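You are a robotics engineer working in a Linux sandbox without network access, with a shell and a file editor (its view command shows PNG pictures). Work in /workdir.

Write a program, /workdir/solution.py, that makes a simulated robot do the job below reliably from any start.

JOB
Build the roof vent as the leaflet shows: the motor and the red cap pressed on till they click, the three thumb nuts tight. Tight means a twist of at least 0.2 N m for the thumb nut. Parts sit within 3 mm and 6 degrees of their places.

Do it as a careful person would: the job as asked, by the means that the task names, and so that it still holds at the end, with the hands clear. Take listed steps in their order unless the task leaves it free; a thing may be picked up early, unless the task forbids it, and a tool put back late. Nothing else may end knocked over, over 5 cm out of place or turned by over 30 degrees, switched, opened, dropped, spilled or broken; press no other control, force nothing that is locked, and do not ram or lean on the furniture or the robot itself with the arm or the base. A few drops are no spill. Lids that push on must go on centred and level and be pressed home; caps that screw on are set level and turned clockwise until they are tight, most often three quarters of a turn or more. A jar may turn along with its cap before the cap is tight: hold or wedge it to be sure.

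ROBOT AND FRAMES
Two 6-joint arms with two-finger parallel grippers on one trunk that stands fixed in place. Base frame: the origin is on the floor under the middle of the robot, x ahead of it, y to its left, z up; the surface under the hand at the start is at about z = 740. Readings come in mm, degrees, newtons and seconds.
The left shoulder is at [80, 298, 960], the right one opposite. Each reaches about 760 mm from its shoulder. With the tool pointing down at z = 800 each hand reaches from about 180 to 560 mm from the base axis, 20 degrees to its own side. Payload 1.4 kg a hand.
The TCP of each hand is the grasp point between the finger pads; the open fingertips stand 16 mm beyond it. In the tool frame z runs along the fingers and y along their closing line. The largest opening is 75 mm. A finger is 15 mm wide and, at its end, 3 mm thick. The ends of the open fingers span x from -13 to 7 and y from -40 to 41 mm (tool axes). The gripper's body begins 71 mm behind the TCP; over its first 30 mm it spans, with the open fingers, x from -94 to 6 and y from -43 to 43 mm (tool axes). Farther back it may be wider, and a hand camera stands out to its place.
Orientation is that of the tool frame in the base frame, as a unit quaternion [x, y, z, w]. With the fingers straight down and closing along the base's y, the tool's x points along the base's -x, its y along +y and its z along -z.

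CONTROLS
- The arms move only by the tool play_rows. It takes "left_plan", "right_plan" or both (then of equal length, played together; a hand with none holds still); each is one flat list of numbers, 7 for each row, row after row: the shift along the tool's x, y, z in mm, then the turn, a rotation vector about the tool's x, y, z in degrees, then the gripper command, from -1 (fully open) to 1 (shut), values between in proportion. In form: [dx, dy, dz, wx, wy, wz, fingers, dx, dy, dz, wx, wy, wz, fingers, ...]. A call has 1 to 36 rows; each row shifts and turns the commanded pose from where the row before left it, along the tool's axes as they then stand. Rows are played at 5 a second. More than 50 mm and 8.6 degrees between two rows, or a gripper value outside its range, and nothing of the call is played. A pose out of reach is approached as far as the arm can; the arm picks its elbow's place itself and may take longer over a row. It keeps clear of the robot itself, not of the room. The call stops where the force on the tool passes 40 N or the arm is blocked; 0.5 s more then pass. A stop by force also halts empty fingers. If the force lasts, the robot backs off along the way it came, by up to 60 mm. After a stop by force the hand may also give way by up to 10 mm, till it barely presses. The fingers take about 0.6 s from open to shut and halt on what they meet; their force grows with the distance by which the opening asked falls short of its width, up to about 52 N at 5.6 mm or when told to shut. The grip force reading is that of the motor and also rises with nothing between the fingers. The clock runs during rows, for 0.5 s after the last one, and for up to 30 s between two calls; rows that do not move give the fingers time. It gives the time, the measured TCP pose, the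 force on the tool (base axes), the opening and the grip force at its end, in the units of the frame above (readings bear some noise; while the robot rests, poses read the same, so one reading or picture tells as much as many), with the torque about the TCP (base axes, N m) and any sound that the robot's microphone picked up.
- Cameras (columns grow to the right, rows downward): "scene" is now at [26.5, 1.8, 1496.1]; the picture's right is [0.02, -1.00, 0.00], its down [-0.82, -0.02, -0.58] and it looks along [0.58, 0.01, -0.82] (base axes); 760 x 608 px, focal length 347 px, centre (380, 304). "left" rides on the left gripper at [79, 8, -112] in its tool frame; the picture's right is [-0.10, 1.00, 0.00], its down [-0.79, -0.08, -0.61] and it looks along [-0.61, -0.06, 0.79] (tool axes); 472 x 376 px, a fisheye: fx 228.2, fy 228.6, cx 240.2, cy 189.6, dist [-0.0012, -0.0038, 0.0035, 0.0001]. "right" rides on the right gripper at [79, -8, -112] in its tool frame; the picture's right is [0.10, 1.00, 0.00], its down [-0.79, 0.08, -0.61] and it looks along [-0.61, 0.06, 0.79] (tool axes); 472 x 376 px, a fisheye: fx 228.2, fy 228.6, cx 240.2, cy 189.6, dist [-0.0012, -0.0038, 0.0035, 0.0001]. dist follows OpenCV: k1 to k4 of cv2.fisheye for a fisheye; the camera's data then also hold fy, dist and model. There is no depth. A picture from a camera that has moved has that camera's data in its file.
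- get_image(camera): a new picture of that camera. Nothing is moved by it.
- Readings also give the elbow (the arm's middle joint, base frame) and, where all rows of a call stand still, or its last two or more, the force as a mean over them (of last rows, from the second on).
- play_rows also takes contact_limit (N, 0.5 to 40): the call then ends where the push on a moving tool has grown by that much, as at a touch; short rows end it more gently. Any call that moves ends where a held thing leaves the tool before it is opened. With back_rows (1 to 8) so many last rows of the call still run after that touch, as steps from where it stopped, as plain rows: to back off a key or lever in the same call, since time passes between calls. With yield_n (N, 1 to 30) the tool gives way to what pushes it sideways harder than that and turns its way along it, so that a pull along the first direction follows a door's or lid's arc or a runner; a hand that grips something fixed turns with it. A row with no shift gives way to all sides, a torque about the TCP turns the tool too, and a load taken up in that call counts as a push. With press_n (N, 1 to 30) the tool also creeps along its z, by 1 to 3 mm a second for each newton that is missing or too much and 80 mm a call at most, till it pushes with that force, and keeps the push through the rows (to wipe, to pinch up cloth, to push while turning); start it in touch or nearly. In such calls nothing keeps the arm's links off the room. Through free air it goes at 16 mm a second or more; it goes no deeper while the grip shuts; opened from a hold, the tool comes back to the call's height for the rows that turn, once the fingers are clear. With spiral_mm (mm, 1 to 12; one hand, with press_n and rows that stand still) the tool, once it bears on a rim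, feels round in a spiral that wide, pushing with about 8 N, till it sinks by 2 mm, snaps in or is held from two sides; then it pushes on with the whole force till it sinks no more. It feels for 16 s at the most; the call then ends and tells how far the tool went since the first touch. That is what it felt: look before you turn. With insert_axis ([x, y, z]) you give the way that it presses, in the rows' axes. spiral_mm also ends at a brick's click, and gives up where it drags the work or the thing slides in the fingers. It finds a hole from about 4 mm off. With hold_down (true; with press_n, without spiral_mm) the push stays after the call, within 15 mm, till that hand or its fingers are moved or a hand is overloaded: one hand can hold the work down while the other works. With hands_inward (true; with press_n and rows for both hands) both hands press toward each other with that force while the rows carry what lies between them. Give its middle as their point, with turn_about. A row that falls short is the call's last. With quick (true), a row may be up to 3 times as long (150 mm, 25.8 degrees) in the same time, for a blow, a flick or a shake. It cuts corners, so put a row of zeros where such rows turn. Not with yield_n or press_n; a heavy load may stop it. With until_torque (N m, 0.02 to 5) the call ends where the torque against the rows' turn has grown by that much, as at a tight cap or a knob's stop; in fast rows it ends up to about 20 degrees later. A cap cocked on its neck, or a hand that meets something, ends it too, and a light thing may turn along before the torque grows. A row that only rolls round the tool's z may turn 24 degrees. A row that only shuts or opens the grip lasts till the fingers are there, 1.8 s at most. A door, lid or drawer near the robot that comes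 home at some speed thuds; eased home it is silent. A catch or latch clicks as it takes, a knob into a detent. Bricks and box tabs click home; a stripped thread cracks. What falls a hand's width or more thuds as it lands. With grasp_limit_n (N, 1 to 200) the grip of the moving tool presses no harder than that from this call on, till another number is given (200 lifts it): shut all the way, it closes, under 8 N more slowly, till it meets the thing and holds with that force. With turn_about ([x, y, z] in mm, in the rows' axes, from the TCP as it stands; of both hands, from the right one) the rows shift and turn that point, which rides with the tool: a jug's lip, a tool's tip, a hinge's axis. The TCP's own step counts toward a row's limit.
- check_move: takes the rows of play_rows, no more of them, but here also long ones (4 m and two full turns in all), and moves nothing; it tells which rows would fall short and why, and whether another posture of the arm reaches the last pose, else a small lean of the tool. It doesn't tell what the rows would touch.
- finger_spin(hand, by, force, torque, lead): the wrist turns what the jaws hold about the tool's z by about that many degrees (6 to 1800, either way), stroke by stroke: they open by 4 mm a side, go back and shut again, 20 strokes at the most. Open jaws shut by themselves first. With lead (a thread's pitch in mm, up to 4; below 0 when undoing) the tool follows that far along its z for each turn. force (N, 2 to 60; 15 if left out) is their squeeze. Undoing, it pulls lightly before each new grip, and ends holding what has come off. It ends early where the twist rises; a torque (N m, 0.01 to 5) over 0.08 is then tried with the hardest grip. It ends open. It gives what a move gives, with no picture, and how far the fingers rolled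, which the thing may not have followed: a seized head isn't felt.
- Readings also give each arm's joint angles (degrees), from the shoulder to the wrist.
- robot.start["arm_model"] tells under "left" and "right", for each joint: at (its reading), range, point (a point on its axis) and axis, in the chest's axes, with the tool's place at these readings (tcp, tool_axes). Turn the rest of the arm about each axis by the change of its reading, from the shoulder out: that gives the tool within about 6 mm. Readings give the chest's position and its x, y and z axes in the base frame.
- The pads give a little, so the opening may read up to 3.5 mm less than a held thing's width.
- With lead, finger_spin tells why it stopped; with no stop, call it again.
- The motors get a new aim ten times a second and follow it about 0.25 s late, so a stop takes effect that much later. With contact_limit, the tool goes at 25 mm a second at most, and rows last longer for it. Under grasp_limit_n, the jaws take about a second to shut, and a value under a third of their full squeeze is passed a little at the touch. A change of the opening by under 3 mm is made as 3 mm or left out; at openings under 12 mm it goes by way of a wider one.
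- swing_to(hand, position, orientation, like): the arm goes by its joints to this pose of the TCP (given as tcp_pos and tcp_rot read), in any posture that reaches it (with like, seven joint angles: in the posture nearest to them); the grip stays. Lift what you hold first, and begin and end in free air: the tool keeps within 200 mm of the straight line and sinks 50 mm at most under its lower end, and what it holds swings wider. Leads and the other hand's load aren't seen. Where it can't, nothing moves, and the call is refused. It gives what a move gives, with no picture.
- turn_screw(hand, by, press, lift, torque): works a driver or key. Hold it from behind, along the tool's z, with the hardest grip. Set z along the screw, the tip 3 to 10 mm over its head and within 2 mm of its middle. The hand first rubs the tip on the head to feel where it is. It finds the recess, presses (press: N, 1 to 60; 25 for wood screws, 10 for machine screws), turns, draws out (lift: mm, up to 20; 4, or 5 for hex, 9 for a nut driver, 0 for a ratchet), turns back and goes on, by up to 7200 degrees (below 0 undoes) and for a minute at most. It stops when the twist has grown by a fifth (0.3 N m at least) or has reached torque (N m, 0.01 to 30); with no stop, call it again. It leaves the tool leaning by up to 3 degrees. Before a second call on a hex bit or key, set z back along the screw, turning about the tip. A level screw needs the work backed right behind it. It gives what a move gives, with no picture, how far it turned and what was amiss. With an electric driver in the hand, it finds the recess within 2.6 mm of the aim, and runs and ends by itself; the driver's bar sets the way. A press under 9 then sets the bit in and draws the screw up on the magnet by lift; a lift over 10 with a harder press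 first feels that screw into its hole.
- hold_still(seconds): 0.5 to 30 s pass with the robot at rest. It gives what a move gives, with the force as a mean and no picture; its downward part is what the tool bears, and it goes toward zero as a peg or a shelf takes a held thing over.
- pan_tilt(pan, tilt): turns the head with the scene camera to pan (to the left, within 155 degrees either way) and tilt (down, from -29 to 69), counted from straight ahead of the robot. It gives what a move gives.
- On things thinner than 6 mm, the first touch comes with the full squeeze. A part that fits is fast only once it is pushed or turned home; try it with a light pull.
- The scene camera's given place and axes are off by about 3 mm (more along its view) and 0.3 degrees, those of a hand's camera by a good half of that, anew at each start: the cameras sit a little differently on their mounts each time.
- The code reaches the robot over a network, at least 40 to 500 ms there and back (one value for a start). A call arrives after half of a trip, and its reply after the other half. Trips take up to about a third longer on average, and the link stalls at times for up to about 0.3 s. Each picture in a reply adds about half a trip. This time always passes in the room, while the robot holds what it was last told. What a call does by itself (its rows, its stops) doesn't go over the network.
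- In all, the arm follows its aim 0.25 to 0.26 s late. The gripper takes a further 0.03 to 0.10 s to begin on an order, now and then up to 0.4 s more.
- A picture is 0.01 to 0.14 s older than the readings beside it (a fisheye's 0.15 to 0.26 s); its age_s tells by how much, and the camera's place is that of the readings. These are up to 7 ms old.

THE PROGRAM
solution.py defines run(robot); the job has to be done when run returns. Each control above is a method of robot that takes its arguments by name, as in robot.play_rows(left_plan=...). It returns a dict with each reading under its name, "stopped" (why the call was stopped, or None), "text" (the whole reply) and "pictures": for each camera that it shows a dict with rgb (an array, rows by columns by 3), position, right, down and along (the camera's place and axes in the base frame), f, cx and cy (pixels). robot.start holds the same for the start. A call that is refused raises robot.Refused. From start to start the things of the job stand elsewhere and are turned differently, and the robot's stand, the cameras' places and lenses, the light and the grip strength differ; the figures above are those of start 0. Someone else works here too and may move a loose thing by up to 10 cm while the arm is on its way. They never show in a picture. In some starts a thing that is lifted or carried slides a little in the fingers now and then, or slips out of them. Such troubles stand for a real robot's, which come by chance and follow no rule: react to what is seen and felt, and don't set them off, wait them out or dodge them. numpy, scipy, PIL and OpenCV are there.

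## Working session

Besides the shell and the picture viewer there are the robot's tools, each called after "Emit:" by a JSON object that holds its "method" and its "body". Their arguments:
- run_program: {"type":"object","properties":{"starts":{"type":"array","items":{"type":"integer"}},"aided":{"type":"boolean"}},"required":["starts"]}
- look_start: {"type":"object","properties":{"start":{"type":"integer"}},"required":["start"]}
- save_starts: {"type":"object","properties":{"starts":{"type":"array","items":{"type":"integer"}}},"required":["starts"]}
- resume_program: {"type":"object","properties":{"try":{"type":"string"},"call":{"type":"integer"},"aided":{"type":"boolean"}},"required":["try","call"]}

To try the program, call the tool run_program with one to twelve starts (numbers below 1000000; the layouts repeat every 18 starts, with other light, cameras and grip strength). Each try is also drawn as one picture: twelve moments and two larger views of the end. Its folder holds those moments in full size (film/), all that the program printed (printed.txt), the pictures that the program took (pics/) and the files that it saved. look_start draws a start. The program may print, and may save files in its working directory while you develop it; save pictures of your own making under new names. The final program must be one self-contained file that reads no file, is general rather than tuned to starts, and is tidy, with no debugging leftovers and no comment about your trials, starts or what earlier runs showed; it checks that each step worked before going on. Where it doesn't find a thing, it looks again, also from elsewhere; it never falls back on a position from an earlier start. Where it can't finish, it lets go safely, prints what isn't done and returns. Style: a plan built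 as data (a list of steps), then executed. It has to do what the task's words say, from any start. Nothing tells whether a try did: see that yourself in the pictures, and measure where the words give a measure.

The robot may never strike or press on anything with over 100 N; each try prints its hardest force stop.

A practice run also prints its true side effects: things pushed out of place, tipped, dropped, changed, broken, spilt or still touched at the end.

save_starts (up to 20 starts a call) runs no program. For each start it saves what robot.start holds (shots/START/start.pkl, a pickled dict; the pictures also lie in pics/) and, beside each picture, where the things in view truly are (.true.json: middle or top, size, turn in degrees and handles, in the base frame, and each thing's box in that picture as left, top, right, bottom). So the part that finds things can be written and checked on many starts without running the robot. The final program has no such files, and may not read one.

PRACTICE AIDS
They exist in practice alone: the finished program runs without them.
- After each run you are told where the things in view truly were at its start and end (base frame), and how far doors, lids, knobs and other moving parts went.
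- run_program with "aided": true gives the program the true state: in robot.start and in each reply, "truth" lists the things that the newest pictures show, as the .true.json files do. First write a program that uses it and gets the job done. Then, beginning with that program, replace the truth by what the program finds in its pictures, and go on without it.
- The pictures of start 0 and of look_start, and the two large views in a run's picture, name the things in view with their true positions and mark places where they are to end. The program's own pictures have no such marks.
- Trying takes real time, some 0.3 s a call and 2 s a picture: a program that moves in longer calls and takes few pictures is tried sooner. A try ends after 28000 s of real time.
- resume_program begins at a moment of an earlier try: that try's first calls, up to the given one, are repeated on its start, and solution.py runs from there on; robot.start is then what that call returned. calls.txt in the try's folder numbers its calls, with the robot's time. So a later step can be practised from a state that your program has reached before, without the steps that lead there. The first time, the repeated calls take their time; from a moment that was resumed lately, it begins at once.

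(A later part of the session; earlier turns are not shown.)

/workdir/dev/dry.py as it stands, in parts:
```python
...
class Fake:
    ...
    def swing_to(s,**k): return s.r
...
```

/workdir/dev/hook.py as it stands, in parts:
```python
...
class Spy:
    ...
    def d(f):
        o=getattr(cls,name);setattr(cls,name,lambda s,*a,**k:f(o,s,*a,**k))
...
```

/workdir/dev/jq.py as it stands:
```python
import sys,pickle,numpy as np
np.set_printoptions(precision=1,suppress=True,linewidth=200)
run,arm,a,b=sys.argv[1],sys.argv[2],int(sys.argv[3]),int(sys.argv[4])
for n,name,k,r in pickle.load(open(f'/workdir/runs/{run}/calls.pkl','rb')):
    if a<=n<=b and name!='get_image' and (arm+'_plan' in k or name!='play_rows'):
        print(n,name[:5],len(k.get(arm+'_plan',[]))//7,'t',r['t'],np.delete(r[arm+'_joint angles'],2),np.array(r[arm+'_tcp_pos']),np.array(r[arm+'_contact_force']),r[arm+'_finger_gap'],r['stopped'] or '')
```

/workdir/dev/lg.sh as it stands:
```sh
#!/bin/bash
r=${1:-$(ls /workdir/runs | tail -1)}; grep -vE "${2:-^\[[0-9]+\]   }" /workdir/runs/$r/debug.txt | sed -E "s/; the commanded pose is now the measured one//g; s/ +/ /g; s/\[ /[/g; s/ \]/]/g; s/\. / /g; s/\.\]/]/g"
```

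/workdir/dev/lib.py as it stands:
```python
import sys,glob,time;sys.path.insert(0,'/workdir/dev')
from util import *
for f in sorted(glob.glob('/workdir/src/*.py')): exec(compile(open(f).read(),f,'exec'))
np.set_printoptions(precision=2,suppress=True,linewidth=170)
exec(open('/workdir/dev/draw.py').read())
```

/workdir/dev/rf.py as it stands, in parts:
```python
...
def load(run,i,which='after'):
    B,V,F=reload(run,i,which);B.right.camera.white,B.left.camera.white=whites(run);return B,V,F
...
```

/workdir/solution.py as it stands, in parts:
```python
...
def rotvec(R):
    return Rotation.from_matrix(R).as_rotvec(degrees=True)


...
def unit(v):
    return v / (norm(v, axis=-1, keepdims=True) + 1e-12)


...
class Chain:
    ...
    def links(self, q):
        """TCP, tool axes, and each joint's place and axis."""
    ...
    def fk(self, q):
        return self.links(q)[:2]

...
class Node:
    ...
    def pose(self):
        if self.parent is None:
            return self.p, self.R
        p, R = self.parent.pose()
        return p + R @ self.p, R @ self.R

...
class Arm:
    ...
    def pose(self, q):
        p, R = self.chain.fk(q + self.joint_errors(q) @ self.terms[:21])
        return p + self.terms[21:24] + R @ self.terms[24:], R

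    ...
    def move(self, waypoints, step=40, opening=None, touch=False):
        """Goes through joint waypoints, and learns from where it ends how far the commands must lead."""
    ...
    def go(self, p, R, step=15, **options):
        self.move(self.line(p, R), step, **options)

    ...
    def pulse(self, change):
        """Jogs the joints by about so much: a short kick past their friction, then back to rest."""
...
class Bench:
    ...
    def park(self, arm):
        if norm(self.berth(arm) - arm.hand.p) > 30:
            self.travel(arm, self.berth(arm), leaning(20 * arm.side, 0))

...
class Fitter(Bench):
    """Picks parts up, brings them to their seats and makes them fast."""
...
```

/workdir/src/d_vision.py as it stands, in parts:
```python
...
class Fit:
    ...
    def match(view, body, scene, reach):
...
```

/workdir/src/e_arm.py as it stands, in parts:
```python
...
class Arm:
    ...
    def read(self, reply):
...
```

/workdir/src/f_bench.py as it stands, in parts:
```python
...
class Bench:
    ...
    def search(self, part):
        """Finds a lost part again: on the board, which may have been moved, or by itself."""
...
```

```bash
cd /workdir && cat > /tmp/t.py <<'E'
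exec(open('/workdir/dev/rf.py').read())
for s in range(112,124):
    run=f'025_start{s}'
    L=pickle.load(open(f'/workdir/runs/{run}/calls.pkl','rb'))
    steps=[(int(re.search(r'\d+',l)[0]),l.split('STEP ')[1].strip()) for l in open(f'/workdir/runs/{run}/debug.txt') if ' STEP ' in l]
    G=[(int(re.search(r'\d+',l)[0]),l.split('grips ')[1].strip()) for l in open(f'/workdir/runs/{run}/debug.txt') if ' grips ' in l]
    out=[]
    for (a,name),(b,_) in zip(steps,steps[1:]+[(9999,0)]):
        arm='right' if name=='dome' else 'left'
        e=[r[arm+'_joint angles'][3] for n,_,k,r in L if a<n<=b and arm+'_plan' in k and r[arm+'_tcp_pos'][0]>500]
        g=eval([g for n,g in G if a<=n<b][1])[1]
        out.append(f"{name[0]+name[-1]}:{g[0]},{g[1]}:{min(e):.0f}")
    print(s,*out)
E
python /tmp/t.py; for s in 116 121; do dev/lg.sh 025_start$s '  pulse' | awk '/STEP dome/{f=1} f' | awk '{print} /RECOVER/{exit}' | cut -c1-200 | grep -E "grips|move|sight|SLID" | head -16; done
```

```text
112 mr:-30,34:50 wl:-30,34:44 cp:-30,52:83 sn:-42,40:53 s0:-27,55:53 s1:-62,34:64 s2:-37,40:51 de:20,40:39 n0:-16,52:39 n1:-18,48:76 n2:-29,50:43
113 mr:-30,34:45 wl:-30,46:54 cp:-30,55:83 sn:-30,46:52 s0:-15,58:52 s1:-62,34:60 s2:-37,40:46 de:34,37:32
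114 mr:-7,43:18
115 mr:-30,34:47 wl:-30,37:54 cp:-30,55:85 sn:-30,43:50 s0:-14,61:57 s1:-62,34:60 s2:-37,40:45 de:15,43:47
116 mr:-30,34:52 wl:-30,37:49 cp:-30,55:88 sn:-18,40:50 s0:-27,55:49 s1:-62,40:74 s2:-37,40:53 de:24,37:15
117 mr:-30,34:56 wl:-30,34:53 cp:-30,55:91 sn:-18,34:57 s0:-14,52:47 s1:-61,37:72 s2:-37,37:48 de:7,37:26
118 mr:-30,34:46 wl:-6,52:52 cp:-30,55:84 sn:-30,55:51 s0:-27,55:47 s1:-62,37:67 s2:-38,40:14
119 mr:-29,34:54 wl:-29,37:59 cp:-29,55:90 sn:-41,46:52 s0:-38,55:52 s1:-61,40:75 s2:-49,46:65 de:21,43:42 n0:-12,52:29
120 mr:-30,37:54 wl:-30,34:42 cp:-30,55:85 sn:-54,61:42 s0:-27,55:50 s1:-62,40:73 s2:-38,40:51 de:18,37:46
121 mr:-21,34:70 wl:-21,37:71 cp:-21,55:100 sn:-33,46:52 s0:-7,46:47 s1:-64,40:78 s2:-41,34:62 de:35,49:17
122 mr:-30,34:44 wl:-30,37:43 cp:-30,55:85 sn:-42,43:47 s0:-27,58:41 s1:-62,34:58 s2:-25,43:49 de:19,37:39 n0:-22,52:42
123 mr:-30,34:46 wl:-30,37:51 cp:-30,55:83 sn:-42,40:44
[277] grips [(25, 37, 1), (24, 37, 1)]
[278] move r to [515 -300 900] err [0.3 1.7 0.4] eq [0.1 -0.1 0.1 -0.3 -0.2 -0.1] F [-1 0 1] gap 74.9
[279] grips [(25, 37, 1), (24, 37, 1)]
[280] move r to [529 -295 821] err [-0.7 0.8 0.2] eq [0 -0.2 0.3 -0.2 -0.2 0.1] F [-1 0 0] gap 74.9
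[282] move r to [539 -290 795] err [2.6 -0.3 1.4] eq [-0.1 0.1 -0.4 -0.1 -0.3 0] F [0 0 0] gap 58.0
[286] move r to [538 -291 817] err [0.3 0.9 -1.4] eq [0.1 0.4 -0.4 0.3 -0 0] F [-1 0 -1] gap 33.1
[287] move l to [240 450 1001] err [1.3 1.3 0.4] eq [0.1 0.5 -0.6 0.2 0.2 -0.3] F [0 -1 0] gap 25.6
[288] move r to [582 -3 905] err [0 0.4 0.6] eq [-0 -0.1 0.1 -0.1 -0.2 -0.2] F [0 -1 -2] gap 33.1
[289] move l to [554 171 920] err [1.5 1.8 0.5] eq [-0.3 0.2 -0.5 0.3 -0.2 -0.4] F [0 1 0] gap 74.9
[291] sight foot [-0.1 -0.6 111.5] ax [-0 0.01] F [-1 0 -2] gap 33.1 TRUE [579 0 140] y-110 t0 f111
[292] move r to [582 -3 893] err [-0.5 -1.6 -1.9] eq [-0.1 0.2 -0.2 0.5 0.1 0.1] F [-2 0 -2] gap 33.1
[297] sight foot [-0.5 -0.5 98.8] ax [0.01 -0] F [-2 -2 -3] gap 33.1 TRUE [579 0 127] y-110 t1 f98
[301] sight foot [3.2 -2.1 97.8] ax [0 0.01] F [-3 -3 2] gap 33.1 TRUE [582 -2 126] y-111 t0 f98
[302] move r to [585 -5 894] err [-1.3 -0.7 -2.3] eq [-0 0.6 -0.9 1.1 -0.1 0] F [4 2 -1] gap 33.1
[310] sight foot [0.2 0.4 99.2] ax [0.02 -0] F [-2 -1 -1] gap 33.1 TRUE [580 1 128] y-110 t1 f98
[314] sight foot [7.4 -1.7 98.2] ax [0 0] F [-7 -4 1] gap 33.1 TRUE [587 -2 126] y-111 t0 f97
[226] grips [(48, 49, 1), (35, 49, 1)]
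[227] move r to [516 -221 900] err [0.1 0.9 0.5] eq [0.2 -0.2 0.3 -0.4 0.3 0.3] F [-1 0 0] gap 74.9
[228] grips [(47, 49, 1), (35, 49, 1)]
[229] move r to [525 -213 822] err [-0.7 -0.4 1.2] eq [-0 -0.3 0.3 -0.2 0 0.2] F [-1 0 0] gap 74.9
[231] move r to [533 -204 795] err [0.9 0.5 2.3] eq [0.1 -0.3 0.1 -0.2 0.2 0.1] F [0 0 0] gap 58.1
[235] move r to [533 -204 817] err [3 0.4 0.5] eq [0 0.3 -0.4 -0.4 -0 0] F [1 -1 -1] gap 33.1
[236] move l to [240 450 1000] err [0.7 1.5 -1] eq [-0.1 0.2 -0 -0.3 -0 -0.6] F [0 -1 -1] gap 25.4
[237] move r to [575 96 905] err [-1.1 0.4 -5.7] eq [0 0.7 -0.4 0.4 -0.2 -0.2] F [0 -1 -2] gap 33.1
[238] move l to [436 202 920] err [1.3 1.6 0.7] eq [-0.3 0.2 -0.4 0.4 -0.2 -0.5] F [0 0 0] gap 74.9
[240] sight foot [-1.7 -0.3 106.7] ax [0 0.01] F [0 -1 -1] gap 33.1 TRUE [577 101 135] y-79 t1 f105
[244] sight foot [-0.5 1.1 100.8] ax [0.01 0.01] F [0 -1 -2] gap 33.1 TRUE [579 102 129] y-80 t1 f100
[254] sight foot [3 2.4 100.7] ax [-0.02 -0] F [-5 -4 -2] gap 33.1 TRUE [582 102 128] y-81 t0 f100
[259] sight foot [-0 -0.1 99.3] ax [-0 0.01] F [-3 -3 -2] gap 33.1 TRUE [579 100 127] y-81 t1 f97
[263] sight foot [3.2 2.3 98.6] ax [-0.01 0.01] F [0 1 4] gap 33.1 TRUE [582 102 126] y-81 t0 f98
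[264] move r to [579 100 894] err [0.1 -0 2.1] eq [0 0.1 -0.8 0.7 0.1 -0.1] F [0 0 -1] gap 33.1
[274] sight foot [6.1 4.4 102.6] ax [-0.01 0.01] F [-4 -4 -3] gap 33.1 TRUE [585 104 130] y-80 t0 f101
```

```bash
cd /workdir && dev/lg.sh 025_start118 'xxx' | awk '/STEP sleeve 2/{f=1} f' | awk '{print} /RECOVER/{exit}' | cut -c1-200 | tail -42; python dev/jq.py 025_start118 left 225 251; cat dev/far.py
```

```text
[215] pulse [0 0 0 0 0 0.75] [-0.05 -0.1 -0.84 0.28 -0.08 0.72]
[216] pulse [0 0.43 0 0.32 0 0.24] [0 0.79 -1.49 0.79 0 0.18]
[217] pulse [0 0.38 0 0.56 0 0] [-0.04 0.43 -0.32 0.59 -0.02 0.01]
[218] pulse [0 0 0.25 0 0 0.2] [-0.02 -0.08 -1.02 0.35 0.01 0.26]
[219] pulse [0 0.68 0 0.54 0 0.14] [-0.03 1.66 -2.29 1.55 0.01 0.12]
[220] pulse [0 0.18 0 0.5 0 0.21] [-0 0.81 -1.65 0.81 0 0.21]
[221] pulse [0 0.17 0 0.77 0 0] [-0.02 1.71 -3.86 2.26 -0.02 -0.02]
[222] pulse [0 0 0.68 0.55 0 0.13] [0.06 0.38 -1.4 1.11 0.13 0.1]
[222] trim False 8 [3.4 -2.8 8.1] [-0.6 -0.6 1.4]
[224] M56 l[-0.3 -0.3 -0.1][0.1 -0.1 -0.1] r[-0 0 0.2][0 -0 -0] sleeve 2[-0.6 -0 -1.2][-0.1 2.4 0.1] 0.80/64 vent 0.84/383 g2
[224] sight foot [3.1 -3 129.2] ax [0.02 -0.02] F [-2 2 1] gap 12.2 TRUE [545 -70 155] y-146 t3 f129
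[225] pulse [0 0.28 0.97 0 0 -0.31] [0.05 1.18 -2.69 0.64 -0.01 -0.29]
[226] pulse [0 0 1.5 0.56 0 -0.39] [0.02 1.94 -4.3 2.77 0.02 -0.39]
[227] pulse [0 0.58 0.91 0.78 0 -0.18] [0.03 4.04 -4.02 2.74 -0.05 -0.1]
[228] pulse [0 -0.95 0 0.65 0 -0.42] [-0.04 -2.74 2.79 -1.98 -0.08 -0.39]
[229] pulse [0 0 0.75 0.75 0 0] [0.02 0.12 -0.49 1.81 0.02 -0.02]
[230] pulse [0 0.51 0 -0.39 0 -0.14] [0.02 0.21 0.72 -0.88 -0.02 -0.21]
[231] pulse [0 0 0 0 0 -0.14] [-0.02 0.01 -0 -0.01 -0.01 -0.18]
[232] pulse [0 0 0 0 0 0.08] [0.02 -0 0.61 -0.47 0.02 0.21]
[232] trim False 8 [0.3 -0.8 -2.6] [2.7 2.5 -1.2]
[234] M57 l[-0.8 1.3 -2.3][0.4 0.3 -0] r[-0.1 0 0.1][0 -0 0] sleeve 2[0.9 -0.1 1.6][0.2 -1 -0.1] 0.78/65 vent 0.82/382 g1
[234] sight foot [-0.5 0.5 113.2] ax [0.04 -0.04] F [-1 0 0] gap 12.2 TRUE [542 -67 140] y-147 t4 f115
[235] pulse [0 -0.66 0 0 0 0.14] [-0 0.15 -1.74 0.37 -0.02 0.19]
[236] pulse [0 0 0 0.67 0 0] [-0.06 -0.01 0.39 0.3 -0.08 0]
[237] pulse [0 0 0 0 0 0.12] [-0.01 -0.25 0.52 -0.3 -0 0.28]
[238] pulse [0 0 0 0.14 0 0] [0.05 0.22 2.7 -1.72 0.09 0.01]
[239] pulse [0 -1.5 0 0.47 0 -0.22] [0.02 -1.03 -1.59 1.24 0.01 -0.29]
[240] pulse [0 0 0.33 0 0 -0.11] [-0 1.64 -3.8 1.86 -0.01 -0.11]
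[241] pulse [0 0 0.77 0 0 0] [-0 1.29 -1.7 1.51 -0.01 0]
[242] pulse [0 0 0 -0.25 0 0] [-0.03 -1.45 2.59 -2.07 -0 0.08]
[242] trim False 8 [2.2 -1.6 3.1] [1.4 1.2 0.2]
[244] M58 l[-1.5 1 -3.3][0.4 0.4 -0.1] r[-0.1 0.1 0.2][0 -0 0] sleeve 2[0.2 -0 0.2][0 1.3 -0] 0.73/66 vent 0.84/388 g1
[244] sight foot [0.4 -0.3 119.3] ax [0.05 -0.05] F [0 0 0] gap 12.2 TRUE [542 -68 147] y-147 t4 f121
[244] align foot [0.4 -0.3 119.3] ax [0.05 -0.05] F [0 0 0] gap 12.2 
[245] dip[5.5] foot [-3.3 2.5 102.9] ax [0.07 -0.07] F [0 0 -1] gap 12.2 
[246] wiggle[] foot [-0.9 0.6 94.9] ax [0.07 -0.07] F [1 0 3] gap 12.2 
[248] M59 l[-1 0.5 1][-0.3 -0.7 0] r[-0.1 -0 0.1][-0 -0 -0] sleeve 2[-1.5 -0.1 -1.5][0.2 -0.1 -0.2] 0.82/61 vent 0.89/355 g3
[248] sight foot [-1 0.5 98] ax [0.06 -0.06] F [1 0 3] gap 12.2 TRUE [542 -68 123] y-147 t5 f98
[249] move l to [545 -74 849] err [-2 1.7 26] eq [-0 -2.4 -1 2.6 -0.1 0] F [-4 4 4] gap 12.2
[249] slide foot [-1.6 0.9 89.3] ax [0.05 -0.04] F [-4 4 4] gap 12.2 
[250] jaws (25.4,) gap 25.2 grip 0.0 F [-2 1 -1]
[250] RECOVER sleeve 2 Trouble('the left arm cannot reach there') ['carry_out', 'install', 'release', 'lift', 'go', 'line', 'path']
225 play_ 2 t 460.0 [37.6 64.6 24.1 52.7 90.2  4.4] [547.7 -78.7 923.8] [-2.1  2.1 -1. ] 12.2 
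226 play_ 2 t 461.2 [37.6 66.5 19.8 55.5 90.2  4. ] [547.2 -78.1 924.8] [-3.9  2.   0.7] 12.2 
227 play_ 2 t 462.4 [37.6 70.5 15.8 58.3 90.2  3.9] [544.1 -76.2 902.2] [ 0.7 -0.5  0.1] 12.2 
228 play_ 2 t 463.6 [37.6 67.8 18.6 56.3 90.1  3.5] [546.7 -77.6 917.4] [ 1.7 -2.3  0.4] 12.2 
229 play_ 2 t 464.8 [37.6 67.9 18.1 58.1 90.1  3.5] [542.  -74.2 915.7] [-0.7  0.8 -0.1] 12.2 
230 play_ 2 t 466.2 [37.6 68.1 18.8 57.2 90.1  3.3] [543.  -75.1 910.8] [ 1.1 -0.4  0.7] 12.2 
231 play_ 2 t 467.4 [37.6 68.1 18.8 57.2 90.1  3.1] [543.2 -74.9 910.7] [-0.2  0.8  0.2] 12.2 
232 play_ 2 t 468.8 [37.6 68.1 19.4 56.7 90.1  3.3] [543.2 -75.3 907.9] [-1.2  0.5 -0.5] 12.2 
235 play_ 2 t 471.4 [37.6 68.3 17.7 57.1 90.1  3.5] [545.4 -77.2 916.3] [ 0.5 -0.5 -0.9] 12.2 
236 play_ 2 t 472.6 [37.6 68.3 18.1 57.4 90.   3.5] [544.  -75.6 913.5] [-0.5  0.1  1.1] 12.2 
237 play_ 2 t 473.8 [37.6 68.  18.6 57.1 90.   3.8] [544.  -75.7 913.5] [-0.9  0.2 -0.5] 12.2 
238 play_ 2 t 475.0 [37.6 68.2 21.3 55.4 90.1  3.8] [543.2 -75.5 898. ] [ 4.4 -2.8 -0.7] 12.2 
239 play_ 2 t 476.2 [37.6 67.2 19.7 56.6 90.1  3.5] [543.5 -75.7 916. ] [ 0.4 -0.3  0.6] 12.2 
240 play_ 2 t 477.5 [37.6 68.9 15.9 58.4 90.1  3.4] [544.3 -76.2 918.6] [-0.6  0.1  0.7] 12.2 
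241 play_ 2 t 478.7 [37.6 70.1 14.2 60.  90.1  3.4] [542.2 -74.6 912.7] [ 0.7  0.1 -0.3] 12.2 
242 play_ 2 t 479.9 [37.6 68.7 16.8 57.9 90.1  3.5] [544.6 -76.1 916. ] [ 0.   0.  -0.2] 12.2 
245 play_ 7 t 483.7 [37.6 70.8 15.7 59.  90.1  3.5] [542.  -74.1 898. ] [-0.3  0.5 -1.2] 12.2 
246 play_ 21 t 488.7 [37.6 72.6 14.2 58.8 90.1  3.5] [544.2 -75.9 889.5] [ 0.6 -0.4  3.1] 12.2 
249 play_ 17 t 495.4 [37.6 61.2 39.4 43.5 90.2  3.5] [540.7 -73.3 880.3] [-4.1  3.5  3.8] 12.2 
250 play_ 3 t 496.8 [37.6 62.2 39.3 43.2 90.2  3.5] [541.1 -73.  871.3] [-1.9  1.1 -1. ] 25.2 
251 play_ 3 t 498.2 [37.5 62.2 39.  43.1 90.2  3.5] [542.  -73.4 873.2] [-4.1  2.8 -0.8] 41.2 
exec(open('/workdir/dev/rf.py').read())
B=Fitter(Stub);S=pickle.load(open('/workdir/runs/024_start106/snap_nut0.pkl','rb'));setstate(B,S)
A=B.left;print(A.terms.round(1),B.vent.p,heading(B.vent.R[:,0]))
st=build_plan()[8];foot=B.place(st,113);nut=B.parts['nut 0']
def margin(q):
    if q is None: return None
    b=np.radians(q[2]-13.76);return 516.2-np.sqrt(264**2+252.2**2+2*264*252.2*np.cos(b))
azs=range(20,-101,-6)
print('   ',*[f'{a:7d}' for a in azs])
for lean in range(44,84,3):
    row=[]
    for az in azs:
        p,R=Grip(az,lean).pose(NUT,foot);q=A.solve(p,R);m=margin(q)
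        row.append('      .' if m is None else f'{m:3.0f}/{B.clearance(p,R,40,[nut]):3.0f}')
    print(lean,'',*row)
```

```bash
cd /workdir && dev/lg.sh 025_start112 '  pulse' | awk '/RECOVER nut 0/{f=1} f' | cut -c1-170 | grep -vE "\] M[0-9]|  trim|move" | awk '/STEP nut 1/{exit} {print}'
```

```text
[287] RECOVER nut 0 Trouble('the left arm cannot reach there') ['carry_out', 'install', 'enter', 'align', 'go', 'line', 'path']
[287] SNAP rec287 t 525.0
[288] thread foot [1.4 1.4 113.7] ax [-0.06 0.08] F [-4 1 0] gap 25.2 
[289] jaws (38.5,) gap 38.2 grip 0.0 F [6 -2 0]
[291] INSPECT nut 0 [0.4 114.7] seat 110.3 TRUE [656 0 123] y-127 t0 f116
[295] STROKE None gap 25.6 grip 28.8 T 0.1 F [-9 3 1] z 132.7 nut 114.7 TRUE [656 0 123] y179 t0 f116 t 544.5
[298] STROKE None gap 25.9 grip 34.5 T 0.1 F [-7 3 0] z 132.3 nut 114.5 TRUE [656 0 123] y126 t0 f116 t 551.1
[301] STROKE None gap 25.9 grip 29.8 T 0.09 F [-8 2 -1] z 131.7 nut 114.4 TRUE [656 0 123] y73 t0 f115 t 557.7
[304] STROKE None gap 25.6 grip 26.8 T 0.09 F [-1 1 0] z 134.7 nut 114.2 TRUE [656 0 123] y20 t0 f115 t 565.3
[307] STROKE None gap 25.6 grip 28.8 T 0.06 F [-5 1 0] z 133.4 nut 114.1 TRUE [656 0 123] y-35 t0 f115 t 572.4
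[312] trim False 3 [-0.7 1 -3] [0.3 -0.5 1]
[313] STROKE None gap 25.9 grip 29.5 T 0.08 F [-8 3 1] z 128.8 nut 113.9 TRUE [656 0 122] y-90 t0 f115 t 582.1
[316] STROKE None gap 25.9 grip 34.8 T 0.08 F [-5 2 0] z 131.6 nut 113.8 TRUE [656 0 122] y-143 t0 f115 t 589.5
[319] trim True 1 [-0.6 2.1 -2.2] [-0.7 0.7 -0.6]
[320] STROKE None gap 25.6 grip 29.2 T 0.12 F [-7 3 0] z 129.4 nut 113.6 TRUE [656 0 122] y165 t0 f115 t 597.1
[323] STROKE None gap 25.2 grip 28.3 T 0.12 F [-4 1 0] z 132.9 nut 113.5 TRUE [656 0 122] y112 t0 f114 t 603.6
[326] STROKE None gap 25.6 grip 29.0 T 0.05 F [-8 2 1] z 132.3 nut 113.3 TRUE [656 0 122] y57 t0 f114 t 610.2
[329] trim True 1 [-2.8 -1.5 -1.4] [0.2 0.5 -0.3]
[330] STROKE None gap 25.9 grip 34.9 T 0.05 F [-4 1 0] z 129.7 nut 113.2 TRUE [656 0 122] y4 t0 f114 t 618.6
[335] trim False 3 [-2.3 1.1 -8.1] [0.2 0.2 0.3]
[336] STROKE None gap 25.9 grip 34.9 T 0.09 F [-8 2 0] z 123.0 nut 113.0 TRUE [656 0 122] y-50 t0 f114 t 628.3
[339] STROKE None gap 25.6 grip 28.4 T 0.08 F [-8 4 0] z 131.6 nut 112.9 TRUE [656 0 121] y-102 t0 f114 t 635.0
[344] trim False 3 [-1 1 -5.4] [-0.5 0.6 -1]
[345] STROKE None gap 25.6 grip 28.8 T 0.1 F [-4 1 1] z 125.5 nut 112.7 TRUE [656 0 121] y-155 t0 f114 t 645.0
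[350] trim False 3 [-2.1 -3 -2.5] [-0.5 0.1 -0.9]
[351] STROKE None gap 25.9 grip 34.6 T 0.13 F [-5 2 -1] z 127.7 nut 112.6 TRUE [656 0 121] y151 t0 f114 t 655.3
[356] trim False 3 [-1.4 0.7 -3.8] [-0.4 0.6 -0.5]
[357] STROKE None gap 25.9 grip 30.8 T 0.09 F [-8 2 -1] z 126.5 nut 112.4 TRUE [656 0 121] y98 t0 f113 t 665.1
[362] trim True 3 [-2.2 1.6 -0.3] [-0.4 -0.7 0.6]
[363] STROKE None gap 25.6 grip 28.1 T 0.09 F [-7 3 0] z 128.0 nut 112.3 TRUE [656 0 121] y46 t0 f113 t 674.6
[366] STROKE None gap 25.6 grip 28.8 T 0.08 F [-2 0 0] z 131.2 nut 112.1 TRUE [656 0 121] y-8 t0 f113 t 681.6
[369] STROKE None gap 25.6 grip 29.0 T 0.1 F [-6 2 0] z 130.8 nut 112.0 TRUE [656 0 121] y-61 t0 f113 t 688.6
[374] trim True 3 [0.1 0.4 -2.4] [-1 0.2 -0.4]
[375] STROKE None gap 25.9 grip 34.5 T 0.12 F [-1 0 -1] z 126.5 nut 111.8 TRUE [656 0 120] y-113 t0 f113 t 698.1
[378] STROKE None gap 25.9 grip 29.0 T 0.09 F [-6 2 -1] z 131.3 nut 111.7 TRUE [656 0 120] y-166 t0 f113 t 705.1
[381] STROKE None gap 25.6 grip 28.9 T 0.12 F [-9 3 0] z 130.1 nut 111.5 TRUE [656 0 120] y141 t0 f113 t 712.4
[384] STROKE None gap 25.6 grip 29.4 T 0.08 F [-9 3 1] z 130.4 nut 111.4 TRUE [656 0 120] y86 t0 f112 t 719.8
[387] STROKE None gap 25.9 grip 35.0 T 0.08 F [-7 2 1] z 129.0 nut 111.2 TRUE [656 0 120] y33 t0 f112 t 726.9
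[390] STROKE None gap 25.9 grip 35.3 T 0.11 F [-8 2 0] z 130.9 nut 111.1 TRUE [656 0 120] y-20 t0 f112 t 734.3
[393] STROKE None gap 25.6 grip 27.1 T 0.12 F [-6 2 0] z 129.2 nut 110.9 TRUE [656 0 119] y-71 t0 f112 t 740.8
[396] STROKE None gap 25.6 grip 28.8 T 0.05 F [-7 2 0] z 128.9 nut 110.8 TRUE [656 0 119] y-126 t0 f112 t 749.0
[399] STROKE None gap 25.9 grip 29.2 T 0.09 F [-9 3 -1] z 128.9 nut 110.6 TRUE [656 0 119] y-180 t0 f112 t 756.0
[402] STROKE None gap 25.9 grip 34.6 T 0.09 F [-9 4 0] z 129.2 nut 110.5 TRUE [656 0 119] y127 t0 f112 t 763.8
[405] STROKE None gap 25.9 grip 29.7 T 0.12 F [-1 0 1] z 128.9 nut 110.3 TRUE [656 0 119] y74 t0 f111 t 770.8
[408] STROKE None gap 25.6 grip 29.4 T 0.1 F [-6 3 0] z 129.5 nut 110.3 TRUE [656 0 119] y21 t0 f111 t 777.9
[411] STROKE None gap 25.6 grip 28.1 T 0.07 F [-5 1 0] z 128.5 nut 110.3 TRUE [656 0 119] y-34 t0 f111 t 785.6
[414] STROKE None gap 25.9 grip 29.1 T 0.1 F [-8 3 0] z 128.4 nut 110.3 TRUE [656 0 118] y-88 t0 f111 t 793.1
[417] STROKE None gap 25.9 grip 34.9 T 0.08 F [-8 3 -1] z 128.4 nut 110.3 TRUE [656 0 118] y-141 t0 f111 t 800.5
[420] STROKE None gap 25.6 grip 27.9 T 0.1 F [-5 2 0] z 128.3 nut 110.3 TRUE [656 0 118] y168 t0 f111 t 807.5
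[423] STROKE None gap 25.6 grip 28.6 T 0.11 F [-8 2 0] z 127.8 nut 110.3 TRUE [656 0 118] y113 t0 f111 t 815.2
[426] STROKE None gap 25.6 grip 28.9 T 0.08 F [-10 3 0] z 129.6 nut 110.3 TRUE [656 0 118] y59 t0 f110 t 822.5
[429] STROKE None gap 25.9 grip 34.7 T 0.08 F [-7 2 1] z 129.7 nut 110.3 TRUE [656 0 118] y6 t0 f110 t 829.6
[432] STROKE None gap 25.9 grip 29.1 T 0.1 F [-9 3 0] z 127.0 nut 110.3 TRUE [656 0 118] y-47 t0 f110 t 836.6
[435] STROKE None gap 25.6 grip 26.9 T 0.17 F [-9 2 0] z 127.8 nut 110.3 TRUE [656 0 117] y-100 t0 f110 t 843.6
[438] STROKE stopped in row 6 (le gap 25.6 grip 35.5 T -0.12 F [-3 1 -1] z 129.4 nut 110.3 TRUE [656 0 117] y-121 t0 f110 t 849.7
[442] STROKE stopped in row 5 (le gap 25.9 grip 41.3 T -0.31 F [-5 4 0] z 130.0 nut 110.3 TRUE [656 0 117] y-121 t0 f110 t 854.7
```

```bash
cd /workdir && dev/lg.sh 025_start112 '  pulse' | grep -E "STROKE|STEP nut|INSPECT nut" | awk '/STEP nut 1/{f=1} f' | grep -B2 -A1 -E "stopped|STEP" | cut -c1-170
cat > dev/probe.py <<'E'
def rows_to(aim,p1,R1):
    p0,R0=aim;turn=rotvec(R0.T@R1)
    return [*((p1-p0)@R0),*turn,-1]
def probe(robot,A,tag):
    out=[]
    for q in ([30,65,13.76,55,90,0],[-20,65,13.76,55,90,0],[0,30,13.76,55,90,0]):
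        q=np.array(q,float);p,R=A.chain.fk(q);_,_,pts,_=A.chain.links(q);u=unit(pts[3]-pts[1])
        lo,hi=-6,8
        for _ in range(7):
            s=(lo+hi)/2
            r=robot.check_move(**{A.name+'_plan':rows_to(A.aim,p-30*u,R)+list(rows_to((p-30*u,R),p+s*u,R))})
            bad='short' in r['text'] and 'row' in r['text']
            if bad: hi=s;txt=r['text']
            else: lo=s;ok=r['text']
        out.append(round((lo+hi)/2,2))
    print(tag,A.name,out)
    return locals().get('txt'),locals().get('ok')
def run(robot):
    B=Fitter(robot)
    for A in B.arms[:1]:
        t=probe(robot,A,'start')
        for k in range(2):
            p,R=A.aim=A.chain.fk(A.q)
            A.read(robot.swing_to(hand=A.name,position=p.tolist(),orientation=Rotation.from_matrix(R).as_quat().tolist(),like=A.readings['joint angles']))
            probe(robot,A,'anchored')
            A.go(*A.pose(np.array([10,30+10*k,70,30,80,10.])),40);A.pulse(np.array([.5,.5,0,0,.5,.5]))
            probe(robot,A,'moved')
    print(t)
E
cat src/*.py dev/probe.py > solution.py
```

```text
[446] STEP nut 1
[491] INSPECT nut 1 [0 115.1] seat 110.3 TRUE [540 67 123] y-151 t0 f116
--
[562] STROKE None gap 25.6 grip 28.4 T 0.1 F [-6 1 0] z 127.7 nut 109.7 TRUE [540 67 118] y-6 t0 f110 t 1164.3
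[565] STROKE None gap 25.9 grip 34.9 T 0.03 F [-5 1 1] z 128.1 nut 109.5 TRUE [540 67 117] y-102 t0 f110 t 1175.2
[568] STROKE stopped in row 11 (l gap 25.6 grip 27.5 T -0.37 F [-1 1 -1] z 129.1 nut 109.4 TRUE [540 67 117] y-124 t0 f110 t 1183.5
[573] STROKE None gap 25.6 grip 27.9 T 0.13 F [-6 0 1] z 129.0 nut 109.5 TRUE [540 67 117] y-124 t0 f110 t 1193.7
[576] STROKE stopped in row 7 (le gap 25.6 grip 33.2 T -0.14 F [-1 0 0] z 129.9 nut 109.5 TRUE [540 67 117] y-125 t0 f110 t 1200.8
[580] STROKE stopped in row 7 (le gap 25.6 grip 33.4 T -0.1 F [-1 2 -1] z 130.4 nut 109.3 TRUE [540 67 117] y-126 t0 f110 t 1206.6
[584] STEP nut 2
[616] INSPECT nut 2 [0.1 115] seat 110.3 TRUE [541 -66 123] y-173 t0 f116
--
[696] STROKE None gap 25.6 grip 32.5 T 0.1 F [-6 2 0] z 126.8 nut 109.4 TRUE [541 -66 117] y-104 t0 f110 t 1519.2
[702] STROKE None gap 25.6 grip 32.2 T 0.4 F [-6 4 0] z 127.2 nut 109.1 TRUE [541 -66 117] y-152 t0 f110 t 1531.8
[708] STROKE stopped in row 5 (le gap 25.9 grip 29.7 T -0.15 F [-2 5 0] z 128.2 nut 109.1 TRUE [541 -66 117] y-152 t0 f110 t 1541.1
[712] STROKE stopped in row 4 (le gap 25.6 grip 35.9 T -0.06 F [-3 5 0] z 129.1 nut 109.1 TRUE [541 -66 117] y-152 t0 f110 t 1545.9
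```

Emit:
{"method": "run_program", "body": {"starts": [114,118,116], "aided": true}}

```text
start 114: the program ran to its end; ended at 40 s after 111 calls; force stops 0; side effects: none; picture: runs/026_start114/film.png
truly, at the start (base frame, mm): fan wheel middle [659.0, 207.0, 752.0], turned -86.0 degrees; fly screen middle [685.0, 367.0, 764.0], turned -58.0 degrees; vent dome middle [514.0, -282.0, 768.0], turned -113.0 degrees; spacer sleeve middle [538.0, 280.0, 777.0], turned -92.0 degrees; spacer sleeve middle [536.0, 230.0, 777.0], turned -92.0 degrees; spacer sleeve middle [534.0, 180.0, 777.0], turned -92.0 degrees; fan motor middle [536.0, 332.0, 786.0], turned -92.0 degrees; shaft cap middle [480.0, 334.0, 761.0], turned -92.0 degrees; thumb nut middle [482.0, 282.0, 759.0], turned -92.0 degrees; thumb nut middle [480.0, 232.0, 759.0], turned -92.0 degrees; thumb nut middle [478.0, 182.0, 759.0], turned -92.0 degrees
truly, at the end (base frame, mm): fan wheel middle [659.0, 207.0, 752.0], turned -86.0 degrees; fly screen middle [685.0, 367.0, 764.0], turned -58.0 degrees; vent dome middle [514.0, -282.0, 768.0], turned -113.0 degrees; spacer sleeve middle [538.0, 280.0, 777.0], turned -92.0 degrees; spacer sleeve middle [536.0, 230.0, 777.0], turned -92.0 degrees; spacer sleeve middle [534.0, 180.0, 777.0], turned -92.0 degrees; fan motor middle [536.0, 332.0, 786.0], turned -92.0 degrees; shaft cap middle [480.0, 334.0, 761.0], turned -92.0 degrees; thumb nut middle [482.0, 282.0, 759.0], turned -92.0 degrees; thumb nut middle [480.0, 232.0, 759.0], turned -92.0 degrees; thumb nut middle [478.0, 182.0, 759.0], turned -92.0 degrees; parts board middle [509.0, 256.0, 752.0], turned -92.0 degrees; leaflet middle [833.0, 26.0, 873.0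], turned -89.0 degrees
start left [0.73, 2.37, 2.8]
anchored left [0.84, 2.48, 2.91]
moved left [2.37, 2.15, 2.48]
anchored left [0.95, 2.15, 3.02]
moved left [2.15, 2.7, 2.91]
('left hand would fall short: row 2 (row 2: the arm is stretched; short by 4.0 mm and 0.0 degrees; no clear posture reaches the last pose from here; it does with the tool turned by [2.0, -11.0, 10.0] degrees about the base axes)', 'every row is in reach')

start 118: the program ran to its end; ended at 41 s after 111 calls; force stops 0; side effects: none; picture: runs/026_start118/film.png
truly, at the start (base frame, mm): fan wheel middle [728.0, 182.0, 752.0], turned -97.0 degrees; fly screen middle [751.0, 363.0, 764.0], turned -102.0 degrees; vent dome middle [588.0, -280.0, 768.0], turned -109.0 degrees; spacer sleeve middle [486.0, 291.0, 777.0], turned -111.0 degrees; spacer sleeve middle [468.0, 245.0, 777.0], turned -111.0 degrees; spacer sleeve middle [450.0, 198.0, 777.0], turned -111.0 degrees; fan motor middle [501.0, 341.0, 786.0], turned -111.0 degrees; shaft cap middle [449.0, 361.0, 761.0], turned -111.0 degrees; thumb nut middle [434.0, 311.0, 759.0], turned -111.0 degrees; thumb nut middle [416.0, 265.0, 759.0], turned -111.0 degrees; thumb nut middle [398.0, 218.0, 759.0], turned -111.0 degrees; parts board middle [451.0, 278.0, 752.0], turned -111.0 degrees
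truly, at the end (base frame, mm): fan wheel middle [728.0, 182.0, 752.0], turned -97.0 degrees; fly screen middle [751.0, 363.0, 764.0], turned -102.0 degrees; vent dome middle [588.0, -280.0, 768.0], turned -109.0 degrees; spacer sleeve middle [486.0, 291.0, 777.0], turned -111.0 degrees; spacer sleeve middle [468.0, 245.0, 777.0], turned -111.0 degrees; spacer sleeve middle [450.0, 198.0, 777.0], turned -111.0 degrees; fan motor middle [501.0, 341.0, 786.0], turned -111.0 degrees; shaft cap middle [449.0, 361.0, 761.0], turned -111.0 degrees; thumb nut middle [434.0, 311.0, 759.0], turned -111.0 degrees; thumb nut middle [416.0, 265.0, 759.0], turned -111.0 degrees; thumb nut middle [398.0, 218.0, 759.0], turned -111.0 degrees; parts board middle [451.0, 278.0, 752.0], turned -111.0 degrees; leaflet middle [906.0, -31.0, 873.0], turned -91.0 degrees
start left [2.04, 2.7, 2.7]
anchored left [1.93, 1.82, 2.7]
moved left [2.48, 2.7, 3.13]
anchored left [2.37, 2.7, 2.8]
moved left [2.04, 2.59, 2.48]
('left hand would fall short: row 2 (row 2: the arm is stretched; short by 4.0 mm and 0.0 degrees; no clear posture reaches the last pose from here; it does with the tool turned by [2.0, -11.0, 10.0] degrees about the base axes)', 'every row is in reach')

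start 116: the program ran to its end; ended at 17 s after 111 calls; force stops 0; side effects: none; picture: runs/026_start116/film.png
truly, at the start (base frame, mm): fan wheel middle [668.0, 184.0, 752.0], turned -87.0 degrees; fly screen middle [702.0, 356.0, 764.0], turned -77.0 degrees; vent dome middle [533.0, -285.0, 768.0], turned -109.0 degrees; spacer sleeve middle [536.0, 294.0, 777.0], turned -99.0 degrees; spacer sleeve middle [528.0, 245.0, 777.0], turned -99.0 degrees; spacer sleeve middle [521.0, 195.0, 777.0], turned -99.0 degrees; fan motor middle [540.0, 346.0, 786.0], turned -99.0 degrees; shaft cap middle [485.0, 355.0, 761.0], turned -99.0 degrees; thumb nut middle [481.0, 303.0, 759.0], turned -99.0 degrees; thumb nut middle [473.0, 253.0, 759.0], turned -99.0 degrees; thumb nut middle [466.0, 204.0, 759.0], turned -99.0 degrees
truly, at the end (base frame, mm): fan wheel middle [668.0, 184.0, 752.0], turned -87.0 degrees; fly screen middle [702.0, 356.0, 764.0], turned -77.0 degrees; vent dome middle [533.0, -285.0, 768.0], turned -109.0 degrees; spacer sleeve middle [536.0, 294.0, 777.0], turned -99.0 degrees; spacer sleeve middle [528.0, 245.0, 777.0], turned -99.0 degrees; spacer sleeve middle [521.0, 195.0, 777.0], turned -99.0 degrees; fan motor middle [540.0, 346.0, 786.0], turned -99.0 degrees; shaft cap middle [485.0, 355.0, 761.0], turned -99.0 degrees; thumb nut middle [481.0, 303.0, 759.0], turned -99.0 degrees; thumb nut middle [473.0, 253.0, 759.0], turned -99.0 degrees; thumb nut middle [466.0, 204.0, 759.0], turned -99.0 degrees; parts board middle [505.0, 274.0, 752.0], turned -99.0 degrees; leaflet middle [877.0, 26.0, 873.0], turned -98.0 degrees
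start left [1.16, 1.71, 2.48]
anchored left [0.95, 2.48, 2.7]
moved left [2.26, 2.91, 2.26]
anchored left [2.04, 2.15, 2.91]
moved left [2.15, 2.7, 2.91]
('left hand would fall short: row 2 (row 2: the arm is stretched; short by 4.0 mm and 0.0 degrees; no clear posture reaches the last pose from here; it does with the tool turned by [2.0, -11.0, 10.0] degrees about the base axes)', 'every row is in reach')
```

```bash
cd /workdir && cat > /tmp/t.py <<'E'
exec(open('/workdir/dev/rf.py').read())
import collections
num=lambda s:np.array([float(x) for x in s.split()])
for s in range(112,124):
    run=f'025_start{s}'
    L={n:(k,r) for n,_,k,r in pickle.load(open(f'/workdir/runs/{run}/calls.pkl','rb'))}
    T=collections.defaultdict(list)
    for l in open(f'/workdir/runs/{run}/debug.txt'):
        m=re.match(r'\[(\d+)\]   pulse \[(.*?)\] \[(.*?)\]',l)
        if m:
            k,r=L[int(m[1])];arm='left' if 'left_plan' in k else 'right';e=r[arm+'_joint angles'][3];c,d=num(m[2]),num(m[3])
            if c[2]==0: T[arm[0],np.digitize(e,[30,45,60,80])].append(d[2])
    print(s,*[f'{a}{["<30","30","45","60","80"][b]}:{np.mean(v):+.2f}±{np.std(v):.2f}({len(v)})' for (a,b),v in sorted(T.items())])
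E
python /tmp/t.py;  dev/lg.sh 025_start118 'xxx' | awk '/STEP sleeve 2/{f=1} f' | awk '{print} /RECOVER/{exit}' | cut -c1-200 | head -40 | tail -26;python dev/jq.py 025_start118 left 196 216
```

```text
112 l30:+0.88±0.35(10) l45:+0.62±0.61(40) l60:+0.01±0.03(8) l80:+0.01±0.03(49) r45:+0.08±0.09(2) r80:+0.00±0.00(1)
113 l45:-0.04±0.04(6) l60:-0.00±0.03(6) l80:-0.01±0.01(5) r30:+0.02±0.20(197) r45:+0.04±0.07(11) r80:+0.05±0.03(3)
114 l80:+0.15±0.00(1)
115 l45:+0.14±0.22(21) l60:+0.05±0.09(7) l80:+0.03±0.04(7) r45:+0.05±0.17(222) r60:+0.06±0.17(204) r80:-0.00±0.02(6)
116 l45:+0.02±0.21(28) l60:+0.00±0.01(8) l80:+0.00±0.03(27) r<30:-2.12±1.28(9) r30:-0.41±0.78(43) r45:+0.03±0.05(9) r80:-0.00±0.01(9)
117 l45:+0.23±0.20(8) l60:+0.03±0.07(6) l80:+0.02±0.04(6) r<30:-0.15±1.51(17) r30:-0.70±0.76(21) r45:-0.10±0.41(19) r80:+0.02±0.04(2)
118 l<30:+0.28±1.97(11) l30:-0.90±0.73(9) l45:-0.13±0.20(12) l60:+0.02±0.03(5) l80:+0.02±0.03(9)
119 l<30:-1.30±0.34(2) l30:+0.46±1.26(27) l45:+0.05±0.18(11) l60:+0.06±0.08(17) l80:+0.01±0.03(20) r45:-0.06±0.27(17) r80:+0.03±0.00(1)
120 l30:-0.23±0.00(1) l45:-0.03±0.16(12) l60:-0.01±0.01(3) l80:+0.01±0.03(6) r45:+0.09±0.16(141) r60:+0.06±0.11(82) r80:-0.00±0.02(8)
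121 l45:+0.21±0.38(7) l60:+0.01±0.04(11) l80:+0.01±0.03(16) r<30:-0.83±2.09(19) r30:-0.50±0.74(27) r45:-0.14±0.30(13) r80:+0.00±0.01(5)
122 l30:+0.00±0.08(8) l45:-0.22±0.48(48) l60:+0.01±0.12(2) l80:+0.01±0.03(19) r45:+0.04±0.06(4) r80:-0.01±0.00(1)
123 l45:-0.02±0.41(18) l60:+0.02±0.00(2) l80:-0.02±0.02(7)
[193] move r to [240 -450 1000] err [0.7 0.9 0.5] eq [0.3 0.1 -0.2 0.2 -0 0] F [0 0 -1] gap 75.0
[194] move l to [542 -71 920] err [-0.5 -0.9 -1.1] eq [0 0.5 -0.7 0.6 -0.1 0.3] F [-3 2 -1] gap 12.4
[195] move r to [440 -194 942] err [-0.2 0.1 -1.1] eq [0.2 0.1 0.1 -0.1 0.3 0.1] F [0 0 -1] gap 75.0
[197] M52 l[0.9 1.5 -1.5][0.5 -0.2 -0] r[0.1 0.5 1.5][0.2 -0.2 0.1] sleeve 2[-0.6 0 1][-0.3 -0.9 0.2] 0.77/64 vent 0.86/371 g1
[197] sight foot [1.2 0.1 131.6] ax [-0.01 -0] F [0 1 0] gap 12.4 TRUE [542 -67 157] y-147 t1 f132
[197] present foot [1.2 0.1 131.6] ax [-0.01 -0] F [0 1 0] gap 12.4 
[198] pulse [0 1.17 0 -0.22 0 0.55] [-0.03 1.7 -0.2 -0.3 -0.01 0.58]
[199] pulse [0 -0.25 0 0 0 0.15] [-0.05 -0.32 -0.51 0.05 -0.02 -0.08]
[200] pulse [0 0.2 0 0.55 0 0.52] [0 0.45 -0.29 1.14 0.02 0.57]
[201] pulse [0 0 0 -0.42 0 0] [-0.02 -0.02 -0.53 -0.01 0.02 0.01]
[201] trim True 4 [0.7 -0.1 2.1] [0.3 0.6 1]
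[203] M53 l[-0.4 -0.9 -0.5][0.1 -0.1 -0.2] r[-0.2 -0.1 0.1][-0 -0 -0] sleeve 2[0.7 0 1][0 -1.4 -0] 0.74/66 vent 0.85/368 g1
[203] sight foot [0.5 -1 120.2] ax [-0.01 0.01] F [-2 1 0] gap 12.4 TRUE [541 -68 147] y-146 t1 f122
[203] align foot [0.5 -1 120.2] ax [-0.01 0.01] F [-2 1 0] gap 12.4 
[204] dip[6.4] foot [2.6 -2.2 116.6] ax [-0.01 0.01] F [-6 3 -1] gap 12.2 
[205] wiggle[] foot [4 -4 114.5] ax [-0.01 0.01] F [-2 0 8] gap 12.2 
[207] M54 l[0 -0.3 1.3][-0.1 -0.4 0.2] r[-0.2 0 0.2][0 -0 0] sleeve 2[0.2 0.1 0.2][-0.1 -0.1 0.1] 0.76/62 vent 0.83/364 g3
[207] sight foot [4.4 -4.3 115.6] ax [-0.02 0.01] F [-2 0 8] gap 12.2 TRUE [545 -71 143] y-147 t1 f118
[208] move l to [546 -75 911] err [0.9 -0.3 6.2] eq [-0 0 -1.3 0.9 -0 0] F [2 -1 1] gap 12.2
[209] pulse [0 0.71 0 1.3 0 -0.21] [-0.05 1 -0.09 1.8 -0.08 -0.22]
[210] pulse [0 -0.17 0 -0.49 0 0.11] [0.08 -0.02 -0.03 -0.01 0.07 0.13]
[211] pulse [0 0 0 -0.53 0 -0.35] [0.04 0 -0.89 -0.41 -0.08 -0.39]
[212] pulse [0 0.26 0 0.61 0.21 0] [0.03 0.59 -0.52 1.09 0.27 -0]
[212] trim True 4 [-0.5 0.2 -0.5] [1.1 0.4 -0.3]
[214] M55 l[0.8 0.7 -0.7][0.1 -0.1 0.1] r[-0.2 -0 0.1][0 -0 -0] sleeve 2[-0.5 0.1 -0.3][-0.1 -2.2 0.1] 0.84/67 vent 0.83/379 g1
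[214] sight foot [0.6 0.9 119] ax [-0.03 0] F [-4 2 -2] gap 12.2 TRUE [542 -67 146] y-147 t3 f120
198 play_ 2 t 423.4 [37.5 54.5 47.5 38.1 89.8  3.1] [539.9 -72.5 908.9] [-3.7  3.5 -1.9] 12.4 
199 play_ 2 t 424.6 [37.5 54.1 47.  38.2 89.8  3. ] [541.8 -73.2 915.4] [-3.3  2.8 -0.8] 12.4 
200 play_ 2 t 425.8 [37.5 54.6 46.7 39.3 89.8  3.6] [538.7 -71.3 910.3] [-4.6  3.1 -1.8] 12.4 
201 play_ 2 t 427.1 [37.5 54.6 46.2 39.3 89.8  3.6] [540.4 -72.3 914. ] [-2.3  1.1 -0.4] 12.4 
204 play_ 7 t 430.9 [37.4 55.5 45.2 39.3 89.7  3.5] [542.5 -73.4 910.1] [-6.3  2.8 -1.2] 12.2 
205 play_ 21 t 435.9 [37.5 56.4 44.2 39.5 89.7  3.5] [543.9 -75.2 907.9] [-2.1  0.5  8.2] 12.2 
208 play_ 5 t 440.1 [37.5 56.2 41.2 41.9 90.   3.6] [544.9 -75.8 923.7] [ 2.5 -0.6  0.9] 12.2 
209 play_ 2 t 441.3 [37.5 57.2 41.1 43.7 89.9  3.4] [539.5 -71.  910.3] [-1.   0.5 -1.5] 12.2 
210 play_ 2 t 442.8 [37.6 57.2 41.1 43.7 90.   3.5] [539.2 -71.7 910.7] [ 0.   0.3 -0.2] 12.2 
211 play_ 2 t 444.0 [37.6 57.2 40.2 43.3 89.9  3.1] [542.5 -74.7 917.2] [-4.9  3.9 -0.7] 12.2 
212 play_ 2 t 445.2 [37.6 57.8 39.7 44.4 90.2  3.1] [540.6 -72.6 912.3] [-3.7  2.4 -1.7] 12.2 
215 play_ 2 t 448.0 [37.6 57.7 38.8 44.6 90.1  3.8] [541.8 -73.8 918.1] [-6.1  4.6 -2.1] 12.2 
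216 play_ 2 t 449.2 [37.6 58.5 37.4 45.5 90.1  4. ] [542.7 -74.7 917.9] [-4.9  4.  -1.5] 12.2 
```

```bash
cd /workdir && cat > dev/probe.py <<'E'
np.set_printoptions(precision=2,suppress=True,linewidth=170)
def drift(A,tag):
    A.move([np.array([0,20,70,50,90,0.]),np.array([10,45,33,60,90,0.])]);out=[]
    for k in range(5):
        q=A.q;A.pulse(np.array([0,0,0,0,0,.3*(-1)**k]));out.append((A.q-q)[2])
    print(tag,A.name,np.array(out),A.q[2].round(1))
def run(robot):
    B=Fitter(robot)
    for A in B.arms: B.park(A)
    for A in B.arms:
        drift(A,'start')
        for k in range(2):
            if k: B.park(A)
            p,R=A.aim=A.chain.fk(A.q)
            A.read(robot.swing_to(hand=A.name,position=p.tolist(),orientation=Rotation.from_matrix(R).as_quat().tolist(),like=A.readings['joint angles']))
            drift(A,'anchored')
        B.park(A)
E
cat src/*.py dev/probe.py > solution.py
```

```text
(no output)
```

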